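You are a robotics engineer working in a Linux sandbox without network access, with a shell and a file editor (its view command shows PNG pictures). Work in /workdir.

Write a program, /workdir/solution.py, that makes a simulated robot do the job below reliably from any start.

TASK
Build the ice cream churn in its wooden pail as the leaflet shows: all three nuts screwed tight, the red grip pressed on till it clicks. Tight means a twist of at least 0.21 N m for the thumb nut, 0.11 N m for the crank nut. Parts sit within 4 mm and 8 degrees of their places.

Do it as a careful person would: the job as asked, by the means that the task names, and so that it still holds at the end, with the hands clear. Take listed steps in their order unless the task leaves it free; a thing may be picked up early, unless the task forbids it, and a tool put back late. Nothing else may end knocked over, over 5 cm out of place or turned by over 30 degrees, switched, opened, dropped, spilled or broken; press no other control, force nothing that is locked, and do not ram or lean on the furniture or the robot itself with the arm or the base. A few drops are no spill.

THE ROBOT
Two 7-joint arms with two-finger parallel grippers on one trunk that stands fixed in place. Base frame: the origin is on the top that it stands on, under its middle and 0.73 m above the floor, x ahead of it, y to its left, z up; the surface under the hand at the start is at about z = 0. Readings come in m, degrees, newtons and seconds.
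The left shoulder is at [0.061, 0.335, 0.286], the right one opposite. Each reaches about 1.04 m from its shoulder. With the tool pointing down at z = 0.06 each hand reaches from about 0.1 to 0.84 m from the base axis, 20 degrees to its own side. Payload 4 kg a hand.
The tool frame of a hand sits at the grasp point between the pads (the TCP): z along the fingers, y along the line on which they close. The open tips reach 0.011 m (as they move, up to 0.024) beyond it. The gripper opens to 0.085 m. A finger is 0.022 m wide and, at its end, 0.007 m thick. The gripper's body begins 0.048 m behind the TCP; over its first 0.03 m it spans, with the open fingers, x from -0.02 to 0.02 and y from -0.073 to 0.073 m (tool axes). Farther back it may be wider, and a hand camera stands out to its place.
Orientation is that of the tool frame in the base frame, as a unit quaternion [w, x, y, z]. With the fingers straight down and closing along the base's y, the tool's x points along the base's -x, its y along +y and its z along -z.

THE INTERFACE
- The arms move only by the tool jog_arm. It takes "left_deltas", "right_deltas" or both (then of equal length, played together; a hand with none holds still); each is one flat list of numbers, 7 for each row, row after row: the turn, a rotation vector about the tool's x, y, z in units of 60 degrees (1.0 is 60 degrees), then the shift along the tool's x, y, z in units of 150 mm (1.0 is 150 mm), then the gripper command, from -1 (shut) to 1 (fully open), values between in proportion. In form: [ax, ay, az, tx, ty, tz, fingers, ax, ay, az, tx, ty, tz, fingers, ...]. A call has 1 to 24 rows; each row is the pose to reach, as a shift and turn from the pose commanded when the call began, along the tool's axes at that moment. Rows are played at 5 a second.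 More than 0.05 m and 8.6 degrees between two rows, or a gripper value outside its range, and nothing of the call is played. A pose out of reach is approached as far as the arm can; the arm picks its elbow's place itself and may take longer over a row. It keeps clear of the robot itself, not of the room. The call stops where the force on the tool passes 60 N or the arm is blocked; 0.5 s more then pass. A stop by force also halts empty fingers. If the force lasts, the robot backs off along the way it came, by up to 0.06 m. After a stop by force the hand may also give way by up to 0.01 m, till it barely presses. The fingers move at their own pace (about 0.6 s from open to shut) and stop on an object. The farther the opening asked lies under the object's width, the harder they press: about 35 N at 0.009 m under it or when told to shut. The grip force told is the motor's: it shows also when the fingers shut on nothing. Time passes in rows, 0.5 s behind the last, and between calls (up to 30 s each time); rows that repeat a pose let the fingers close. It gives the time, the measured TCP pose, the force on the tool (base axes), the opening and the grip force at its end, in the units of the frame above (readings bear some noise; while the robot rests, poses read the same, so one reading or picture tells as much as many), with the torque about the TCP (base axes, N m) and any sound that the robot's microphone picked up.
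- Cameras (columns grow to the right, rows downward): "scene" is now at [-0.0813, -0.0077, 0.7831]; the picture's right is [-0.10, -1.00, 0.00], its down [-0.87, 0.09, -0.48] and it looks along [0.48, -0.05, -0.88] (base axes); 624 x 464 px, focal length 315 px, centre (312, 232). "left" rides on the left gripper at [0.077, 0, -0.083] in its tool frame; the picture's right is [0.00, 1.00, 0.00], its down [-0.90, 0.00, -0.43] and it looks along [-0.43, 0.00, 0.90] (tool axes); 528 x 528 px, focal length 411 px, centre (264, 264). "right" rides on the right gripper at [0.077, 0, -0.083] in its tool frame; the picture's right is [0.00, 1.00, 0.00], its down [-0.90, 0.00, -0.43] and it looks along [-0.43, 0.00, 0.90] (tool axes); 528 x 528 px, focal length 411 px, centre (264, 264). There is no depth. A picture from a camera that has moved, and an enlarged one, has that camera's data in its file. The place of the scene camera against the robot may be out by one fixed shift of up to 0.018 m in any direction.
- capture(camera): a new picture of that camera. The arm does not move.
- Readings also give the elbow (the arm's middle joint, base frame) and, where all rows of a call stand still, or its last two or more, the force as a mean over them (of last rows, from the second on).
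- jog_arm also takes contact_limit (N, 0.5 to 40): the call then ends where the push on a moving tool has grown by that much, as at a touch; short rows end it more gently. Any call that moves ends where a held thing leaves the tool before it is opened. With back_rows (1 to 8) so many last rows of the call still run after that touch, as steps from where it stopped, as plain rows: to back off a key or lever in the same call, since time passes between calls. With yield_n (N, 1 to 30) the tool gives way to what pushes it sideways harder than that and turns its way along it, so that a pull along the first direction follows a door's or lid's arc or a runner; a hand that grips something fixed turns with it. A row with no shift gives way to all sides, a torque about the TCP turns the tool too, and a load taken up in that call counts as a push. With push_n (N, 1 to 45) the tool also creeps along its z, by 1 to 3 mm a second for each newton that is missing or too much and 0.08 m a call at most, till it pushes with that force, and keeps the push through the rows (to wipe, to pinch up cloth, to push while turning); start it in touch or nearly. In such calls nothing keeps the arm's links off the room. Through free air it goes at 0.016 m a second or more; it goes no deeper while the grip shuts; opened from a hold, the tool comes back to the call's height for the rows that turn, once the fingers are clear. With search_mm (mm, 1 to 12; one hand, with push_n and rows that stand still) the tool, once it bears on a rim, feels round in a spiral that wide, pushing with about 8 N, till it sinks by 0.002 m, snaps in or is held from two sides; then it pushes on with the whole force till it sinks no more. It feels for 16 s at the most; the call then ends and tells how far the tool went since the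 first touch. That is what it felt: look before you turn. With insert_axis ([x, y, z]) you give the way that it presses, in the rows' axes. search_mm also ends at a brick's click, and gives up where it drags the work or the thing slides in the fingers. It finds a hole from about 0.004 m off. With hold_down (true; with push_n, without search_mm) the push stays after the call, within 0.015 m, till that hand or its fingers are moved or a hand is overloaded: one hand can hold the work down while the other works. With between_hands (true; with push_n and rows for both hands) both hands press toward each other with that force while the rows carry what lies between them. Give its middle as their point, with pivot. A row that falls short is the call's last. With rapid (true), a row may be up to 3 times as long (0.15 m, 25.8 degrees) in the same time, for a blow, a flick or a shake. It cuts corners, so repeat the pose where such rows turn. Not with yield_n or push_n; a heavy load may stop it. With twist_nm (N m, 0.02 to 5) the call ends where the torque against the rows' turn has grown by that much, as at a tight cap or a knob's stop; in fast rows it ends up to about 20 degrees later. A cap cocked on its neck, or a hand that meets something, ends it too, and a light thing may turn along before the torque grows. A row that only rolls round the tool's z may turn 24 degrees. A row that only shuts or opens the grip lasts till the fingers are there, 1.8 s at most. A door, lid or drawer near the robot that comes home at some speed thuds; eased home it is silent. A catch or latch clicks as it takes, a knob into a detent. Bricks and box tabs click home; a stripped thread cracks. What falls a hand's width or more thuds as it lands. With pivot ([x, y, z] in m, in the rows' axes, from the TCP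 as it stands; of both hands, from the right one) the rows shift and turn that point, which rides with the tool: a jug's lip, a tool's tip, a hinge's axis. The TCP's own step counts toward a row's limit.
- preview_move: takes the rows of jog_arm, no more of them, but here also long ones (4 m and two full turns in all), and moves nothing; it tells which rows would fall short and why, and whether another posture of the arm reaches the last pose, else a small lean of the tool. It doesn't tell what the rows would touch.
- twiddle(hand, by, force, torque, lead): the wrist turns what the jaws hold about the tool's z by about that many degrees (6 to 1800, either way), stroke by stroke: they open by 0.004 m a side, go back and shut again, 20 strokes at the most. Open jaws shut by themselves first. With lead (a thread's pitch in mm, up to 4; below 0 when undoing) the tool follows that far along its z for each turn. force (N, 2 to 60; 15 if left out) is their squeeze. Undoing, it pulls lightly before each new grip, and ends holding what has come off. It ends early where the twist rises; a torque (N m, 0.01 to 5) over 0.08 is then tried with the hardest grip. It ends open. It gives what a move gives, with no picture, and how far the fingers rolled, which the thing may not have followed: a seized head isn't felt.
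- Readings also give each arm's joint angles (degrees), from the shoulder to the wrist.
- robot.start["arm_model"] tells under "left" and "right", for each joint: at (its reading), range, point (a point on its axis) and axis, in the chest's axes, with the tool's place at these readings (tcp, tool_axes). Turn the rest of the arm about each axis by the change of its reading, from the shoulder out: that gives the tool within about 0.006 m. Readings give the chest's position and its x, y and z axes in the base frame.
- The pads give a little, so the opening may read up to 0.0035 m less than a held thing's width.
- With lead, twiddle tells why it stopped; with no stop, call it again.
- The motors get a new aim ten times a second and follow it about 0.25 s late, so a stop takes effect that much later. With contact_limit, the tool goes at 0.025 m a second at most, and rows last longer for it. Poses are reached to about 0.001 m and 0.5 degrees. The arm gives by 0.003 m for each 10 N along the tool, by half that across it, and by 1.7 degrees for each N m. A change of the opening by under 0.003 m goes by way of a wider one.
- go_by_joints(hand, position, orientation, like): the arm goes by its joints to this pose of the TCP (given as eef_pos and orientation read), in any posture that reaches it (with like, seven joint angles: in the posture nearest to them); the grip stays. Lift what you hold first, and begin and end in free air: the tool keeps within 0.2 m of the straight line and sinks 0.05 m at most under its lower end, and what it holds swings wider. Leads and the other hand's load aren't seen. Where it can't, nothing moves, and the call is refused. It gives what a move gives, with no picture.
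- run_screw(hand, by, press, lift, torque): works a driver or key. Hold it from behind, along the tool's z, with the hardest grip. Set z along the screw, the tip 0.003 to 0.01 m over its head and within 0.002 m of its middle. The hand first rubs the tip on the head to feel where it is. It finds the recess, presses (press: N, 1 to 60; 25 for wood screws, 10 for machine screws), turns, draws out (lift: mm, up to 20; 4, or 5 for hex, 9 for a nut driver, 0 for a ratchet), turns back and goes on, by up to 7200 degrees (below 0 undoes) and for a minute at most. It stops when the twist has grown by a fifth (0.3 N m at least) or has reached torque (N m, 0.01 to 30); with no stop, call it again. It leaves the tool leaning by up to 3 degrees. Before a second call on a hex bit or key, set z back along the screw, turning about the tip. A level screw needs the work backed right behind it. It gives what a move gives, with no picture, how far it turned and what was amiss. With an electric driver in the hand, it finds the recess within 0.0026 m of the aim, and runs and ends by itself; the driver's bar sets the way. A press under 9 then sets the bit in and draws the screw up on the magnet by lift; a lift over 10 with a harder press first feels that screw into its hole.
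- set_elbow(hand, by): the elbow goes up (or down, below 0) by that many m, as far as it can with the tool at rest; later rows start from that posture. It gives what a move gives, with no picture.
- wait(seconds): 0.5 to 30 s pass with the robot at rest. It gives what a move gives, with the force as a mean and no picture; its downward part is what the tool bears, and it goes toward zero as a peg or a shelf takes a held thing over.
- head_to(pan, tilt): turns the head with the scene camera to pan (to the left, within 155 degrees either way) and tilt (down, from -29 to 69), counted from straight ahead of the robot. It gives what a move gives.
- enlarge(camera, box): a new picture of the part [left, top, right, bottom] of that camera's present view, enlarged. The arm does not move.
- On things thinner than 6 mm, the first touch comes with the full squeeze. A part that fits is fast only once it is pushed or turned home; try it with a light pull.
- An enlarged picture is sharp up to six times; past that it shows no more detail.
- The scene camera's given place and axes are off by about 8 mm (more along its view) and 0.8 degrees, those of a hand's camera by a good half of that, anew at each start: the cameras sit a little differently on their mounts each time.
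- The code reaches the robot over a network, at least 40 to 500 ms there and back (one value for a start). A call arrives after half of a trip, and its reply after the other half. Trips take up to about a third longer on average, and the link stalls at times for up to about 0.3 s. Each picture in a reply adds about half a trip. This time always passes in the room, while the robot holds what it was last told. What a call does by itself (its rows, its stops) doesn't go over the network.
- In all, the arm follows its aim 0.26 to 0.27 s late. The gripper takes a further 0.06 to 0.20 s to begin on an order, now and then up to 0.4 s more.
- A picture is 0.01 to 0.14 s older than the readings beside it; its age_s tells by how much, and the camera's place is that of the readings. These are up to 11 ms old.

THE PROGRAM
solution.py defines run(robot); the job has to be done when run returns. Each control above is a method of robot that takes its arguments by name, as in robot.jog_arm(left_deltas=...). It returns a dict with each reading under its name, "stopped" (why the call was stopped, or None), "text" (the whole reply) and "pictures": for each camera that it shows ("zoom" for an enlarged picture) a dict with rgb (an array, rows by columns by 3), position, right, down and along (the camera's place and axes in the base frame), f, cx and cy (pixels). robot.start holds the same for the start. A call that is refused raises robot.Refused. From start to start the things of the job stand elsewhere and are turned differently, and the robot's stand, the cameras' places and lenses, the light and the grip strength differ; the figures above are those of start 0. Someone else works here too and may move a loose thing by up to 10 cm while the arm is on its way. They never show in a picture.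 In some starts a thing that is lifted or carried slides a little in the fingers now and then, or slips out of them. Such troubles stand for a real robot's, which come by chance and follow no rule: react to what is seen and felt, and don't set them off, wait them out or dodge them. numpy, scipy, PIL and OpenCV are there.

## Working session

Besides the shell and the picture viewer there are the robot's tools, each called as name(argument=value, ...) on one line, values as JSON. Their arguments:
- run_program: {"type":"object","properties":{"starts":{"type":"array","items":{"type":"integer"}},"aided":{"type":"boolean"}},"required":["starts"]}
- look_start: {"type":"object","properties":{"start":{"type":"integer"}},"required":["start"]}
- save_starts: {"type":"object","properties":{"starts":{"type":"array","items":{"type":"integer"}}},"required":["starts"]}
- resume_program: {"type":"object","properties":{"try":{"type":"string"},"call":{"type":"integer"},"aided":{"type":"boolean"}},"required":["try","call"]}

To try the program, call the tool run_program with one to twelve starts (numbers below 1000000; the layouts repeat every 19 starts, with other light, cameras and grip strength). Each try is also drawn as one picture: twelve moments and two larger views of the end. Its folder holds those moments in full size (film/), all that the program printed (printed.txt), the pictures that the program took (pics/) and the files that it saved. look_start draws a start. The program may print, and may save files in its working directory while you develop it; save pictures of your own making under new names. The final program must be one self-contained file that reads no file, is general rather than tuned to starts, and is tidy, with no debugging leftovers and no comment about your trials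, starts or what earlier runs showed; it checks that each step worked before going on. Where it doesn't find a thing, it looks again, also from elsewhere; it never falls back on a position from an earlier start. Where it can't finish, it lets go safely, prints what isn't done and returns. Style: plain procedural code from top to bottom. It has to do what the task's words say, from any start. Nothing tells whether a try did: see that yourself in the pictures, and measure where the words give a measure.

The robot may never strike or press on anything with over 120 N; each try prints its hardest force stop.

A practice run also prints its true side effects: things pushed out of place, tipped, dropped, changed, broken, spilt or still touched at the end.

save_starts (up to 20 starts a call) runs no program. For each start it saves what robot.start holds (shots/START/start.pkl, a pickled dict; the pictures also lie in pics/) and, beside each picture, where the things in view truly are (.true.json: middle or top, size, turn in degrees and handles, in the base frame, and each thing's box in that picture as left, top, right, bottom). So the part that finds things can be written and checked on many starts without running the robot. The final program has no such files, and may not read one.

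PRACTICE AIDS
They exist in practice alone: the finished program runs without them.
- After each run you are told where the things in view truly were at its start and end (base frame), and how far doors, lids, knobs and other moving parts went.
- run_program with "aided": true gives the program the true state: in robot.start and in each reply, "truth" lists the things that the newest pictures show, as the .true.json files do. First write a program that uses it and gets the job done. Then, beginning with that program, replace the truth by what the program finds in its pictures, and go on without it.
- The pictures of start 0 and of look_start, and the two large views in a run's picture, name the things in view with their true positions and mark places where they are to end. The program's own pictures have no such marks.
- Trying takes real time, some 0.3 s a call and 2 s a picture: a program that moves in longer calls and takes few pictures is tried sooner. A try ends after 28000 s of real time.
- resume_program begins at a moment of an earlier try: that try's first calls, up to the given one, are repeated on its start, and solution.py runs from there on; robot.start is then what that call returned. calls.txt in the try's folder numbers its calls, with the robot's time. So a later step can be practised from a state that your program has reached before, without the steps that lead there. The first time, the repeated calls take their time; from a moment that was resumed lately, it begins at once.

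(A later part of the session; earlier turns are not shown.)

run_program(starts=[133,136,137,140,141,144,151])

```text
start 133: the program ran to its end; ended at 1509 s after 640 calls; force stops 0; side effects: none; picture: runs/045_start133/film.png
truly, at the start (base frame, m): churn pail middle [0.301, -0.158, 0.089], turned -87.0 degrees; freezer pack middle [0.499, -0.086, 0.048], turned 105.0 degrees; freezer pack middle [0.466, -0.243, 0.048], turned 166.0 degrees; freezer pack middle [0.439, -0.367, 0.048], turned 48.0 degrees; freezer pack middle [0.53, 0.14, 0.048], turned -9.0 degrees; freezer pack middle [0.468, -0.177, 0.048], turned -88.0 degrees; freezer pack middle [0.427, -0.126, 0.048], turned -92.0 degrees; scraper slat middle [0.438, 0.211, 0.054], turned 7.0 degrees; scraper slat middle [0.442, 0.172, 0.054], turned 7.0 degrees; churn can middle [0.13, 0.025, 0.054], turned 176.0 degrees; churn dasher middle [0.437, 0.04, 0.093], turned -89.0 degrees; can lid middle [0.563, -0.494, 0.014], turned -138.0 degrees; churn bridge middle [0.35, -0.31, 0.008], turned 0.0 degrees; bearing bush middle [0.242, 0.203, 0.01], turned 159.0 degrees; churn crank middle [0.141, -0.371, 0.023], turned -84.0 degrees; thumb nut middle [0.275, 0.076, 0.009], turned 98.0 degrees
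truly, at the end (base frame, m): churn pail middle [0.301, -0.159, 0.089], turned -87.0 degrees; freezer pack middle [0.365, -0.155, 0.06], turned 94.0 degrees; freezer pack middle [0.267, -0.104, 0.06], turned -147.0 degrees; freezer pack middle [0.236, -0.162, 0.06], turned 93.0 degrees; freezer pack middle [0.272, -0.217, 0.06], turned -28.0 degrees; freezer pack middle [0.336, -0.215, 0.06], turned -148.0 degrees; freezer pack middle [0.33, -0.101, 0.06], turned 153.0 degrees; scraper slat middle [0.305, -0.19, 0.066], turned -85.0 degrees; scraper slat middle [0.299, -0.128, 0.066], turned 95.0 degrees; churn can middle [0.301, -0.158, 0.066], turned 132.0 degrees; churn dasher middle [0.302, -0.159, 0.109], turned -85.0 degrees; can lid middle [0.302, -0.158, 0.126], turned -89.0 degrees; churn bridge middle [0.301, -0.158, 0.158], turned 93.0 degrees; bearing bush middle [0.302, -0.158, 0.163], turned 109.0 degrees; churn crank middle [0.298, -0.128, 0.194], turned 95.0 degrees; thumb nut middle [0.306, -0.26, 0.174], turned 36.0 degrees
The churn is built.

start 136: the program ran to its end; ended at 1548 s after 660 calls; force stops 0; side effects: none; picture: runs/045_start136/film.png
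truly, at the start (base frame, m): churn pail middle [0.346, -0.109, 0.089], turned -88.0 degrees; freezer pack middle [0.378, 0.111, 0.048], turned -152.0 degrees; freezer pack middle [0.465, -0.369, 0.048], turned 9.0 degrees; freezer pack middle [0.152, -0.024, 0.048], turned -102.0 degrees; freezer pack middle [0.511, -0.017, 0.048], turned -80.0 degrees; freezer pack middle [0.496, -0.132, 0.048], turned -70.0 degrees; freezer pack middle [0.543, -0.366, 0.048], turned 0.0 degrees; scraper slat middle [0.397, 0.211, 0.054], turned 0.0 degrees; scraper slat middle [0.397, 0.171, 0.054], turned 0.0 degrees; churn can middle [0.239, 0.115, 0.054], turned -128.0 degrees; churn dasher middle [0.476, 0.079, 0.093], turned -78.0 degrees; can lid middle [0.248, -0.424, 0.014], turned 91.0 degrees; churn bridge middle [0.399, -0.28, 0.008], turned -3.0 degrees; bearing bush middle [0.52, 0.223, 0.01], turned -64.0 degrees; thumb nut middle [0.44, 0.277, 0.009], turned 98.0 degrees; thumb nut middle [0.108, 0.141, 0.009], turned 98.0 degrees
truly, at the end (base frame, m): churn pail middle [0.346, -0.109, 0.089], turned -87.0 degrees; freezer pack middle [0.381, -0.163, 0.06], turned -149.0 degrees; freezer pack middle [0.281, -0.112, 0.06], turned 92.0 degrees; freezer pack middle [0.376, -0.05, 0.06], turned 154.0 degrees; freezer pack middle [0.411, -0.106, 0.06], turned -86.0 degrees; freezer pack middle [0.311, -0.055, 0.06], turned -146.0 degrees; freezer pack middle [0.317, -0.167, 0.06], turned -27.0 degrees; scraper slat middle [0.35, -0.078, 0.066], turned 87.0 degrees; scraper slat middle [0.346, -0.141, 0.066], turned -93.0 degrees; churn can middle [0.346, -0.108, 0.066], turned -142.0 degrees; churn dasher middle [0.348, -0.11, 0.109], turned 87.0 degrees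; can lid middle [0.347, -0.109, 0.126], turned 129.0 degrees; churn bridge middle [0.346, -0.109, 0.158], turned 93.0 degrees; bearing bush middle [0.347, -0.11, 0.163], turned -74.0 degrees; churn crank middle [0.349, -0.14, 0.194], turned -88.0 degrees; thumb nut middle [0.341, -0.008, 0.174], turned 69.0 degrees
Looking again: the crank is not where it was.
The churn is built.

start 137: the program ran to its end; ended at 1598 s after 649 calls; force stops 0; side effects: none; picture: runs/045_start137/film.png
truly, at the start (base frame, m): churn pail middle [0.189, -0.055, 0.089], turned 8.0 degrees; freezer pack middle [0.347, -0.044, 0.048], turned 108.0 degrees; freezer pack middle [0.405, 0.02, 0.048], turned -122.0 degrees; freezer pack middle [0.361, -0.128, 0.048], turned 5.0 degrees; freezer pack middle [0.424, -0.14, 0.048], turned 123.0 degrees; freezer pack middle [0.464, -0.029, 0.048], turned -69.0 degrees; freezer pack middle [0.559, 0.242, 0.048], turned 20.0 degrees; scraper slat middle [0.397, 0.289, 0.054], turned -22.0 degrees; scraper slat middle [0.382, 0.252, 0.054], turned -22.0 degrees; churn can middle [0.22, 0.138, 0.054], turned 91.0 degrees; churn dasher middle [0.41, 0.141, 0.093], turned -70.0 degrees; can lid middle [0.338, -0.346, 0.014], turned -73.0 degrees; churn bridge middle [0.284, -0.217, 0.008], turned -1.0 degrees; bearing bush middle [0.147, 0.365, 0.01], turned 176.0 degrees; thumb nut middle [0.313, 0.146, 0.009], turned 179.0 degrees; thumb nut middle [0.005, 0.107, 0.009], turned -6.0 degrees
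truly, at the end (base frame, m): churn pail middle [0.189, -0.055, 0.089], turned 8.0 degrees; freezer pack middle [0.24, -0.015, 0.06], turned -51.0 degrees; freezer pack middle [0.137, -0.095, 0.06], turned -55.0 degrees; freezer pack middle [0.199, -0.119, 0.06], turned 8.0 degrees; freezer pack middle [0.127, -0.03, 0.06], turned -110.0 degrees; freezer pack middle [0.249, -0.079, 0.06], turned -112.0 degrees; freezer pack middle [0.18, 0.009, 0.06], turned 9.0 degrees; scraper slat middle [0.219, -0.048, 0.066], turned -169.0 degrees; scraper slat middle [0.158, -0.06, 0.066], turned -169.0 degrees; churn can middle [0.19, -0.054, 0.066], turned 55.0 degrees; churn dasher middle [0.189, -0.054, 0.109], turned 11.0 degrees; can lid middle [0.189, -0.054, 0.126], turned -10.0 degrees; churn bridge middle [0.19, -0.055, 0.158], turned 8.0 degrees; bearing bush middle [0.189, -0.055, 0.163], turned -97.0 degrees; churn crank middle [0.219, -0.049, 0.195], turned 11.0 degrees; thumb nut middle [0.089, -0.069, 0.174], turned -179.0 degrees
Looking again: the slat is not properly between the fingers.
Looking again: the thumb nut is not properly between the fingers.
The churn is built.

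start 140: the program ran to its end; ended at 1785 s after 721 calls; force stops 0; side effects: none; picture: runs/045_start140/film.png
truly, at the start (base frame, m): churn pail middle [0.23, -0.4, 0.089], turned -90.0 degrees; freezer pack middle [0.396, -0.412, 0.048], turned -30.0 degrees; freezer pack middle [0.059, -0.434, 0.048], turned 165.0 degrees; freezer pack middle [0.264, -0.683, 0.048], turned -53.0 degrees; freezer pack middle [0.372, -0.347, 0.048], turned -89.0 degrees; freezer pack middle [0.267, -0.186, 0.048], turned -101.0 degrees; freezer pack middle [0.365, -0.488, 0.048], turned -95.0 degrees; scraper slat middle [0.263, -0.051, 0.054], turned 8.0 degrees; scraper slat middle [0.269, -0.091, 0.054], turned 8.0 degrees; churn can middle [0.085, -0.193, 0.054], turned 169.0 degrees; churn dasher middle [0.366, -0.211, 0.093], turned -94.0 degrees; can lid middle [0.074, -0.614, 0.014], turned 59.0 degrees; churn bridge middle [0.31, -0.566, 0.008], turned 9.0 degrees; bearing bush middle [0.37, -0.079, 0.01], turned -108.0 degrees; churn crank middle [0.406, -0.79, 0.023], turned 168.0 degrees; thumb nut middle [-0.013, -0.189, 0.009], turned 106.0 degrees
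truly, at the end (base frame, m): churn pail middle [0.23, -0.4, 0.089], turned -90.0 degrees; freezer pack middle [0.198, -0.344, 0.06], turned 31.0 degrees; freezer pack middle [0.196, -0.457, 0.06], turned -29.0 degrees; freezer pack middle [0.165, -0.4, 0.06], turned -90.0 degrees; freezer pack middle [0.261, -0.456, 0.06], turned 30.0 degrees; freezer pack middle [0.264, -0.343, 0.06], turned 149.0 degrees; freezer pack middle [0.297, -0.401, 0.06], turned -89.0 degrees; churn can middle [0.231, -0.4, 0.066], turned 110.0 degrees; can lid middle [0.231, -0.4, 0.126], turned 121.0 degrees; churn bridge middle [0.23, -0.399, 0.158], turned -90.0 degrees; bearing bush middle [0.231, -0.4, 0.163], turned -174.0 degrees; churn crank middle [0.23, -0.37, 0.194], turned 94.0 degrees; thumb nut middle [0.231, -0.299, 0.174], turned -80.0 degrees; thumb nut middle [0.229, -0.501, 0.174], turned -63.0 degrees; crank nut middle [0.231, -0.4, 0.2], turned -54.0 degrees; crank grip middle [0.228, -0.338, 0.203], turned 98.0 degrees
Looking again: the pack is not where it was.
Looking again: the pack is not where it was.
Looking again: the pack is not properly between the fingers.
Looking again: the can is not properly between the fingers.
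Looking again: the thumb nut is not properly between the fingers.
The churn is built.

start 141: the program ran to its end; ended at 1542 s after 600 calls; force stops 0; side effects: none; picture: runs/045_start141/film.png
truly, at the start (base frame, m): churn pail middle [0.341, -0.41, 0.089], turned -91.0 degrees; freezer pack middle [0.303, -0.033, 0.048], turned 108.0 degrees; freezer pack middle [0.481, -0.455, 0.048], turned -105.0 degrees; freezer pack middle [0.216, -0.437, 0.048], turned -92.0 degrees; freezer pack middle [0.498, -0.059, 0.048], turned -49.0 degrees; freezer pack middle [0.485, -0.356, 0.048], turned 96.0 degrees; scraper slat middle [0.392, -0.097, 0.054], turned 24.0 degrees; scraper slat middle [0.408, -0.133, 0.054], turned 24.0 degrees; churn can middle [0.286, -0.18, 0.054], turned 170.0 degrees; churn dasher middle [0.44, -0.225, 0.093], turned -92.0 degrees; can lid middle [0.498, -0.74, 0.014], turned 49.0 degrees; churn bridge middle [0.178, -0.647, 0.008], turned 175.0 degrees; bearing bush middle [0.145, -0.05, 0.01], turned -168.0 degrees; churn crank middle [0.164, -0.745, 0.023], turned -100.0 degrees; thumb nut middle [0.128, -0.229, 0.009], turned -133.0 degrees; thumb nut middle [0.62, -0.114, 0.009], turned 69.0 degrees
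truly, at the end (base frame, m): churn pail middle [0.341, -0.41, 0.089], turned -90.0 degrees; freezer pack middle [0.31, -0.353, 0.06], turned 29.0 degrees; freezer pack middle [0.275, -0.41, 0.06], turned -90.0 degrees; freezer pack middle [0.374, -0.467, 0.06], turned 29.0 degrees; freezer pack middle [0.374, -0.354, 0.06], turned -30.0 degrees; freezer pack middle [0.408, -0.411, 0.06], turned 89.0 degrees; freezer pack middle [0.308, -0.466, 0.06], turned 147.0 degrees; churn can middle [0.342, -0.41, 0.066], turned 123.0 degrees; churn dasher middle [0.342, -0.409, 0.109], turned -87.0 degrees; can lid middle [0.342, -0.409, 0.126], turned 78.0 degrees; churn bridge middle [0.341, -0.41, 0.158], turned 90.0 degrees; bearing bush middle [0.342, -0.409, 0.163], turned 165.0 degrees; churn crank middle [0.344, -0.439, 0.195], turned -87.0 degrees; thumb nut middle [0.34, -0.511, 0.174], turned 116.0 degrees; thumb nut middle [0.342, -0.309, 0.174], turned -85.0 degrees; crank nut middle [0.342, -0.409, 0.199], turned -31.0 degrees
Looking again: the bridge is not where it was.
The churn is built.

start 144: the program ran to its end; ended at 1399 s after 604 calls; force stops 0; side effects: none; picture: runs/045_start144/film.png
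truly, at the start (base frame, m): churn pail middle [0.591, -0.399, 0.089], turned -46.0 degrees; freezer pack middle [0.657, -0.574, 0.048], turned -103.0 degrees; freezer pack middle [0.759, -0.352, 0.048], turned -109.0 degrees; freezer pack middle [0.448, -0.547, 0.048], turned 141.0 degrees; freezer pack middle [0.509, -0.046, 0.048], turned 42.0 degrees; freezer pack middle [0.717, -0.279, 0.048], turned -55.0 degrees; freezer pack middle [0.835, -0.422, 0.048], turned 84.0 degrees; scraper slat middle [0.459, -0.091, 0.054], turned 47.0 degrees; scraper slat middle [0.488, -0.118, 0.054], turned 47.0 degrees; churn can middle [0.467, -0.253, 0.054], turned -145.0 degrees; churn dasher middle [0.555, -0.176, 0.093], turned -43.0 degrees; can lid middle [0.716, -0.653, 0.014], turned -140.0 degrees; churn bridge middle [0.593, -0.742, 0.008], turned 105.0 degrees; bearing bush middle [0.431, -0.461, 0.01], turned -92.0 degrees; churn crank middle [0.848, -0.549, 0.023], turned 140.0 degrees; thumb nut middle [0.403, -0.023, 0.009], turned -20.0 degrees
truly, at the end (base frame, m): churn pail middle [0.593, -0.398, 0.089], turned -46.0 degrees; freezer pack middle [0.608, -0.46, 0.06], turned 13.0 degrees; freezer pack middle [0.641, -0.352, 0.06], turned 134.0 degrees; freezer pack middle [0.53, -0.379, 0.06], turned -106.0 degrees; freezer pack middle [0.545, -0.443, 0.06], turned -46.0 degrees; freezer pack middle [0.576, -0.334, 0.06], turned 15.0 degrees; freezer pack middle [0.655, -0.416, 0.06], turned 76.0 degrees; scraper slat middle [0.574, -0.376, 0.066], turned 132.0 degrees; scraper slat middle [0.616, -0.421, 0.066], turned -48.0 degrees; churn can middle [0.593, -0.398, 0.066], turned -161.0 degrees; churn dasher middle [0.595, -0.398, 0.109],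 turned 132.0 degrees; can lid middle [0.594, -0.398, 0.126], turned -119.0 degrees; churn bridge middle [0.594, -0.398, 0.158], turned 134.0 degrees; bearing bush middle [0.595, -0.398, 0.163], turned -92.0 degrees; churn crank middle [0.574, -0.376, 0.195], turned 132.0 degrees; thumb nut middle [0.523, -0.325, 0.174], turned -144.0 degrees
The churn is built.

start 151: the program ran to its end; ended at 1406 s after 607 calls; force stops 0; side effects: none; picture: runs/045_start151/film.png
truly, at the start (base frame, m): churn pail middle [0.219, -0.474, 0.089], turned 178.0 degrees; freezer pack middle [0.323, -0.127, 0.048], turned -137.0 degrees; freezer pack middle [0.571, -0.806, 0.048], turned 68.0 degrees; freezer pack middle [0.513, -0.687, 0.048], turned 78.0 degrees; freezer pack middle [0.346, -0.25, 0.048], turned 155.0 degrees; freezer pack middle [0.375, -0.434, 0.048], turned -113.0 degrees; freezer pack middle [0.476, -0.462, 0.048], turned -117.0 degrees; scraper slat middle [0.545, -0.196, 0.054], turned -3.0 degrees; scraper slat middle [0.543, -0.236, 0.054], turned -3.0 degrees; churn can middle [0.188, -0.292, 0.054], turned 8.0 degrees; churn dasher middle [0.465, -0.325, 0.093], turned -90.0 degrees; can lid middle [0.297, -0.767, 0.014], turned -68.0 degrees; churn bridge middle [0.457, -0.655, 0.008], turned -89.0 degrees; bearing bush middle [0.197, -0.138, 0.01], turned -97.0 degrees; churn crank middle [0.105, -0.708, 0.023], turned -81.0 degrees; thumb nut middle [0.323, -0.328, 0.009], turned 161.0 degrees
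truly, at the end (base frame, m): churn pail middle [0.225, -0.488, 0.089], turned -172.0 degrees; freezer pack middle [0.216, -0.424, 0.06], turned -171.0 degrees; freezer pack middle [0.287, -0.513, 0.06], turned -110.0 degrees; freezer pack middle [0.174, -0.531, 0.06], turned 128.0 degrees; freezer pack middle [0.165, -0.464, 0.06], turned 68.0 degrees; freezer pack middle [0.235, -0.554, 0.06], turned 8.0 degrees; freezer pack middle [0.277, -0.448, 0.06], turned 128.0 degrees; scraper slat middle [0.196, -0.495, 0.066], turned -171.0 degrees; scraper slat middle [0.257, -0.486, 0.066], turned 9.0 degrees; churn can middle [0.226, -0.489, 0.066], turned 8.0 degrees; churn dasher middle [0.227, -0.49, 0.109], turned -171.0 degrees; can lid middle [0.226, -0.489, 0.126], turned -55.0 degrees; churn bridge middle [0.225, -0.489, 0.158], turned 8.0 degrees; bearing bush middle [0.226, -0.489, 0.163], turned 143.0 degrees; churn crank middle [0.196, -0.497, 0.194], turned -168.0 degrees; thumb nut middle [0.126, -0.503, 0.174], turned 78.0 degrees
The churn is built.
```

```bash
cd /workdir; ls runs | tail -10; grep -l CRASH runs/045*/log.txt; ls runs/045*/ | head -40
```

```text
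042_start118
043_start121
044_start118
045_start133
045_start136
045_start137
045_start140
045_start141
045_start144
045_start151
runs/045_start133/:
calls.txt
film
film.png
log.txt
pics
printed.txt
s0033.pkl
s0050.pkl
s0065.pkl
s0080.pkl
s0095.pkl
s0110.pkl
s0125.pkl
s0141.pkl
s0157.pkl
s0173.pkl
s0202.pkl
s0218.pkl
s0234.pkl
s0254.pkl
s0270.pkl
s0331.pkl
s0392.pkl
s0407.pkl
s0436.pkl
s0462.pkl
s0481.pkl
s0560.pkl
s0575.pkl
s0630.pkl
s0635.pkl
solution.py
survey.pkl
v0005.pkl
v0007.pkl
v0009.pkl
v0011.pkl
v0013.pkl
v0016.pkl
```

```bash
cd /workdir; for r in runs/045*; do echo == $r; cat $r/printed.txt | tail -8 | cut -c1-200; tail -1 $r/calls.txt | cut -c1-160; grep -n -i "tight\|twist\|torque\|click\|dab" $r/log.txt | tail -14 | cut -c1-170; done
```

```text
== runs/045_start133
The churn is built.
640 1509.2 s jog_arm
245:[317 739s]    < jog_arm {'yield_n': 2, 'twist_nm': 0.1} stopped in row 8 (right hand): the torque grew by the amount asked; the commanded pose is now the measured one
247:[321 749s]    < jog_arm {'yield_n': 2, 'twist_nm': 0.27} stopped in row 4 (right hand): the torque grew by the amount asked; the commanded pose is now the measured on
249:[325 753s]    < jog_arm {'yield_n': 2, 'twist_nm': 0.27} stopped in row 3 (right hand): the torque grew by the amount asked; the commanded pose is now the measured on
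268:[378 918s]    < jog_arm {'yield_n': 2, 'twist_nm': 0.1} stopped in row 9 (right hand): the torque grew by the amount asked; the commanded pose is now the measured one
270:[382 928s]    < jog_arm {'yield_n': 2, 'twist_nm': 0.27} stopped in row 4 (right hand): the torque grew by the amount asked; the commanded pose is now the measured on
272:[386 933s]    < jog_arm {'yield_n': 2, 'twist_nm': 0.27} stopped in row 4 (right hand): the torque grew by the amount asked; the commanded pose is now the measured on
352:[549 1330s]    < jog_arm {'yield_n': 2, 'twist_nm': 0.08, 'push_n': 11} stopped in row 8 (right hand): the torque grew by the amount asked; the commanded pose is now 
354:[554 1340s]    < jog_arm {'yield_n': 2, 'twist_nm': 0.14, 'push_n': 14} stopped in row 3 (right hand): the torque grew by the amount asked; the commanded pose is now 
== runs/045_start136
Looking again: the crank is not where it was.
The churn is built.
660 1548.2 s jog_arm
252:[319 736s]    < jog_arm {'yield_n': 2, 'twist_nm': 0.1} stopped in row 8 (right hand): the torque grew by the amount asked; the commanded pose is now the measured one
254:[323 748s]    < jog_arm {'yield_n': 2, 'twist_nm': 0.27} stopped in row 11 (right hand): the torque grew by the amount asked; the commanded pose is now the measured o
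256:[327 754s]    < jog_arm {'yield_n': 2, 'twist_nm': 0.27} stopped in row 4 (right hand): the torque grew by the amount asked; the commanded pose is now the measured on
275:[380 919s]    < jog_arm {'yield_n': 2, 'twist_nm': 0.1} stopped in row 8 (right hand): the torque grew by the amount asked; the commanded pose is now the measured one
277:[384 929s]    < jog_arm {'yield_n': 2, 'twist_nm': 0.27} stopped in row 5 (right hand): the torque grew by the amount asked; the commanded pose is now the measured on
279:[388 934s]    < jog_arm {'yield_n': 2, 'twist_nm': 0.27} stopped in row 4 (right hand): the torque grew by the amount asked; the commanded pose is now the measured on
364:[568 1387s]    < jog_arm {'yield_n': 2, 'twist_nm': 0.08, 'push_n': 11} stopped in row 8 (right hand): the torque grew by the amount asked; the commanded pose is now 
366:[573 1397s]    < jog_arm {'yield_n': 2, 'twist_nm': 0.14, 'push_n': 14} stopped in row 3 (right hand): the torque grew by the amount asked; the commanded pose is now 
== runs/045_start137
Looking again: the slat is not properly between the fingers.
Looking again: the thumb nut is not properly between the fingers.
The churn is built.
649 1598.3 s jog_arm
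286:[386 954s]    < jog_arm {'yield_n': 2, 'twist_nm': 0.1} stopped in row 8 (right hand): the torque grew by the amount asked; the commanded pose is now the measured one
288:[390 964s]    < jog_arm {'yield_n': 2, 'twist_nm': 0.27} stopped in row 4 (right hand): the torque grew by the amount asked; the commanded pose is now the measured on
290:[394 969s]    < jog_arm {'yield_n': 2, 'twist_nm': 0.27} stopped in row 6 (right hand): the torque grew by the amount asked; the commanded pose is now the measured on
309:[447 1136s]    < jog_arm {'yield_n': 2, 'twist_nm': 0.1} stopped in row 8 (right hand): the torque grew by the amount asked; the commanded pose is now the measured on
311:[451 1147s]    < jog_arm {'yield_n': 2, 'twist_nm': 0.27} stopped in row 8 (right hand): the torque grew by the amount asked; the commanded pose is now the measured o
313:[455 1152s]    < jog_arm {'yield_n': 2, 'twist_nm': 0.27} stopped in row 3 (right hand): the torque grew by the amount asked; the commanded pose is now the measured o
376:[592 1504s]    < jog_arm {'yield_n': 2, 'twist_nm': 0.08, 'push_n': 11} stopped in row 8 (right hand): the torque grew by the amount asked; the commanded pose is now 
378:[597 1514s]    < jog_arm {'yield_n': 2, 'twist_nm': 0.14, 'push_n': 14} stopped in row 5 (right hand): the torque grew by the amount asked; the commanded pose is now 
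380:[602 1520s]    < jog_arm {'yield_n': 2, 'twist_nm': 0.14, 'push_n': 14} stopped in row 3 (right hand): the torque grew by the amount asked; the commanded pose is now 
== runs/045_start140
Looking again: the pack is not where it was.
Looking again: the pack is not where it was.
Looking again: the pack is not properly between the fingers.
Looking again: the can is not properly between the fingers.
Looking again: the thumb nut is not properly between the fingers.
The churn is built.
721 1785.3 s jog_arm
355:[461 1190s]    < jog_arm {'yield_n': 2, 'twist_nm': 0.1} stopped in row 8 (right hand): the torque grew by the amount asked; the commanded pose is now the measured on
357:[465 1199s]    < jog_arm {'yield_n': 2, 'twist_nm': 0.27} stopped in row 4 (right hand): the torque grew by the amount asked; the commanded pose is now the measured o
359:[469 1204s]    < jog_arm {'yield_n': 2, 'twist_nm': 0.27} stopped in row 6 (right hand): the torque grew by the amount asked; the commanded pose is now the measured o
378:[522 1367s]    < jog_arm {'yield_n': 2, 'twist_nm': 0.1} stopped in row 8 (right hand): the torque grew by the amount asked; the commanded pose is now the measured on
380:[526 1377s]    < jog_arm {'yield_n': 2, 'twist_nm': 0.27} stopped in row 8 (right hand): the torque grew by the amount asked; the commanded pose is now the measured o
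382:[530 1382s]    < jog_arm {'yield_n': 2, 'twist_nm': 0.27} stopped in row 2 (right hand): the torque grew by the amount asked; the commanded pose is now the measured o
455:[665 1687s]    < jog_arm {'yield_n': 2, 'twist_nm': 0.08, 'push_n': 11} stopped in row 8 (right hand): the torque grew by the amount asked; the commanded pose is now 
457:[670 1697s]    < jog_arm {'yield_n': 2, 'twist_nm': 0.14, 'push_n': 14} stopped in row 3 (right hand): the torque grew by the amount asked; the commanded pose is now 
== runs/045_start141
Looking again: the bridge is not where it was.
The churn is built.
600 1542.2 s jog_arm
257:[340 878s]    < jog_arm {'yield_n': 2, 'twist_nm': 0.1} stopped in row 8 (right hand): the torque grew by the amount asked; the commanded pose is now the measured one
259:[344 888s]    < jog_arm {'yield_n': 2, 'twist_nm': 0.27} stopped in row 6 (right hand): the torque grew by the amount asked; the commanded pose is now the measured on
261:[348 896s]    < jog_arm {'yield_n': 2, 'twist_nm': 0.27} stopped in row 8 (right hand): the torque grew by the amount asked; the commanded pose is now the measured on
280:[401 1071s]    < jog_arm {'yield_n': 2, 'twist_nm': 0.1} stopped in row 9 (right hand): the torque grew by the amount asked; the commanded pose is now the measured on
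282:[405 1083s]    < jog_arm {'yield_n': 2, 'twist_nm': 0.27} stopped in row 9 (right hand): the torque grew by the amount asked; the commanded pose is now the measured o
284:[409 1088s]    < jog_arm {'yield_n': 2, 'twist_nm': 0.27} stopped in row 2 (right hand): the torque grew by the amount asked; the commanded pose is now the measured o
347:[544 1435s]    < jog_arm {'yield_n': 2, 'twist_nm': 0.08, 'push_n': 11} stopped in row 8 (right hand): the torque grew by the amount asked; the commanded pose is now 
349:[549 1446s]    < jog_arm {'yield_n': 2, 'twist_nm': 0.14, 'push_n': 14} stopped in row 3 (right hand): the torque grew by the amount asked; the commanded pose is now 
== runs/045_start144
The churn is built.
604 1399.2 s jog_arm
257:[336 806s]    < jog_arm {'yield_n': 2, 'twist_nm': 0.1} stopped in row 8 (right hand): the torque grew by the amount asked; the commanded pose is now the measured one
259:[340 815s]    < jog_arm {'yield_n': 2, 'twist_nm': 0.27} stopped in row 4 (right hand): the torque grew by the amount asked; the commanded pose is now the measured on
261:[344 820s]    < jog_arm {'yield_n': 2, 'twist_nm': 0.27} stopped in row 3 (right hand): the torque grew by the amount asked; the commanded pose is now the measured on
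280:[397 984s]    < jog_arm {'yield_n': 2, 'twist_nm': 0.1} stopped in row 8 (right hand): the torque grew by the amount asked; the commanded pose is now the measured one
282:[401 994s]    < jog_arm {'yield_n': 2, 'twist_nm': 0.27} stopped in row 6 (right hand): the torque grew by the amount asked; the commanded pose is now the measured on
284:[405 998s]    < jog_arm {'yield_n': 2, 'twist_nm': 0.27} stopped in row 2 (right hand): the torque grew by the amount asked; the commanded pose is now the measured on
348:[539 1298s]    < jog_arm {'yield_n': 2, 'twist_nm': 0.08, 'push_n': 11} stopped in row 8 (right hand): the torque grew by the amount asked; the commanded pose is now 
350:[544 1307s]    < jog_arm {'yield_n': 2, 'twist_nm': 0.14, 'push_n': 14} stopped in row 3 (right hand): the torque grew by the amount asked; the commanded pose is now 
== runs/045_start151
The churn is built.
607 1405.6 s jog_arm
250:[339 806s]    < jog_arm {'yield_n': 2, 'twist_nm': 0.1} stopped in row 9 (right hand): the torque grew by the amount asked; the commanded pose is now the measured one
252:[343 816s]    < jog_arm {'yield_n': 2, 'twist_nm': 0.27} stopped in row 4 (right hand): the torque grew by the amount asked; the commanded pose is now the measured on
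271:[396 977s]    < jog_arm {'yield_n': 2, 'twist_nm': 0.1} stopped in row 8 (right hand): the torque grew by the amount asked; the commanded pose is now the measured one
273:[400 987s]    < jog_arm {'yield_n': 2, 'twist_nm': 0.27} stopped in row 6 (right hand): the torque grew by the amount asked; the commanded pose is now the measured on
275:[404 992s]    < jog_arm {'yield_n': 2, 'twist_nm': 0.27} stopped in row 4 (right hand): the torque grew by the amount asked; the commanded pose is now the measured on
346:[543 1300s]    < jog_arm {'yield_n': 2, 'twist_nm': 0.08, 'push_n': 11} stopped in row 8 (right hand): the torque grew by the amount asked; the commanded pose is now 
348:[548 1309s]    < jog_arm {'yield_n': 2, 'twist_nm': 0.14, 'push_n': 14} stopped in row 3 (right hand): the torque grew by the amount asked; the commanded pose is now 
```

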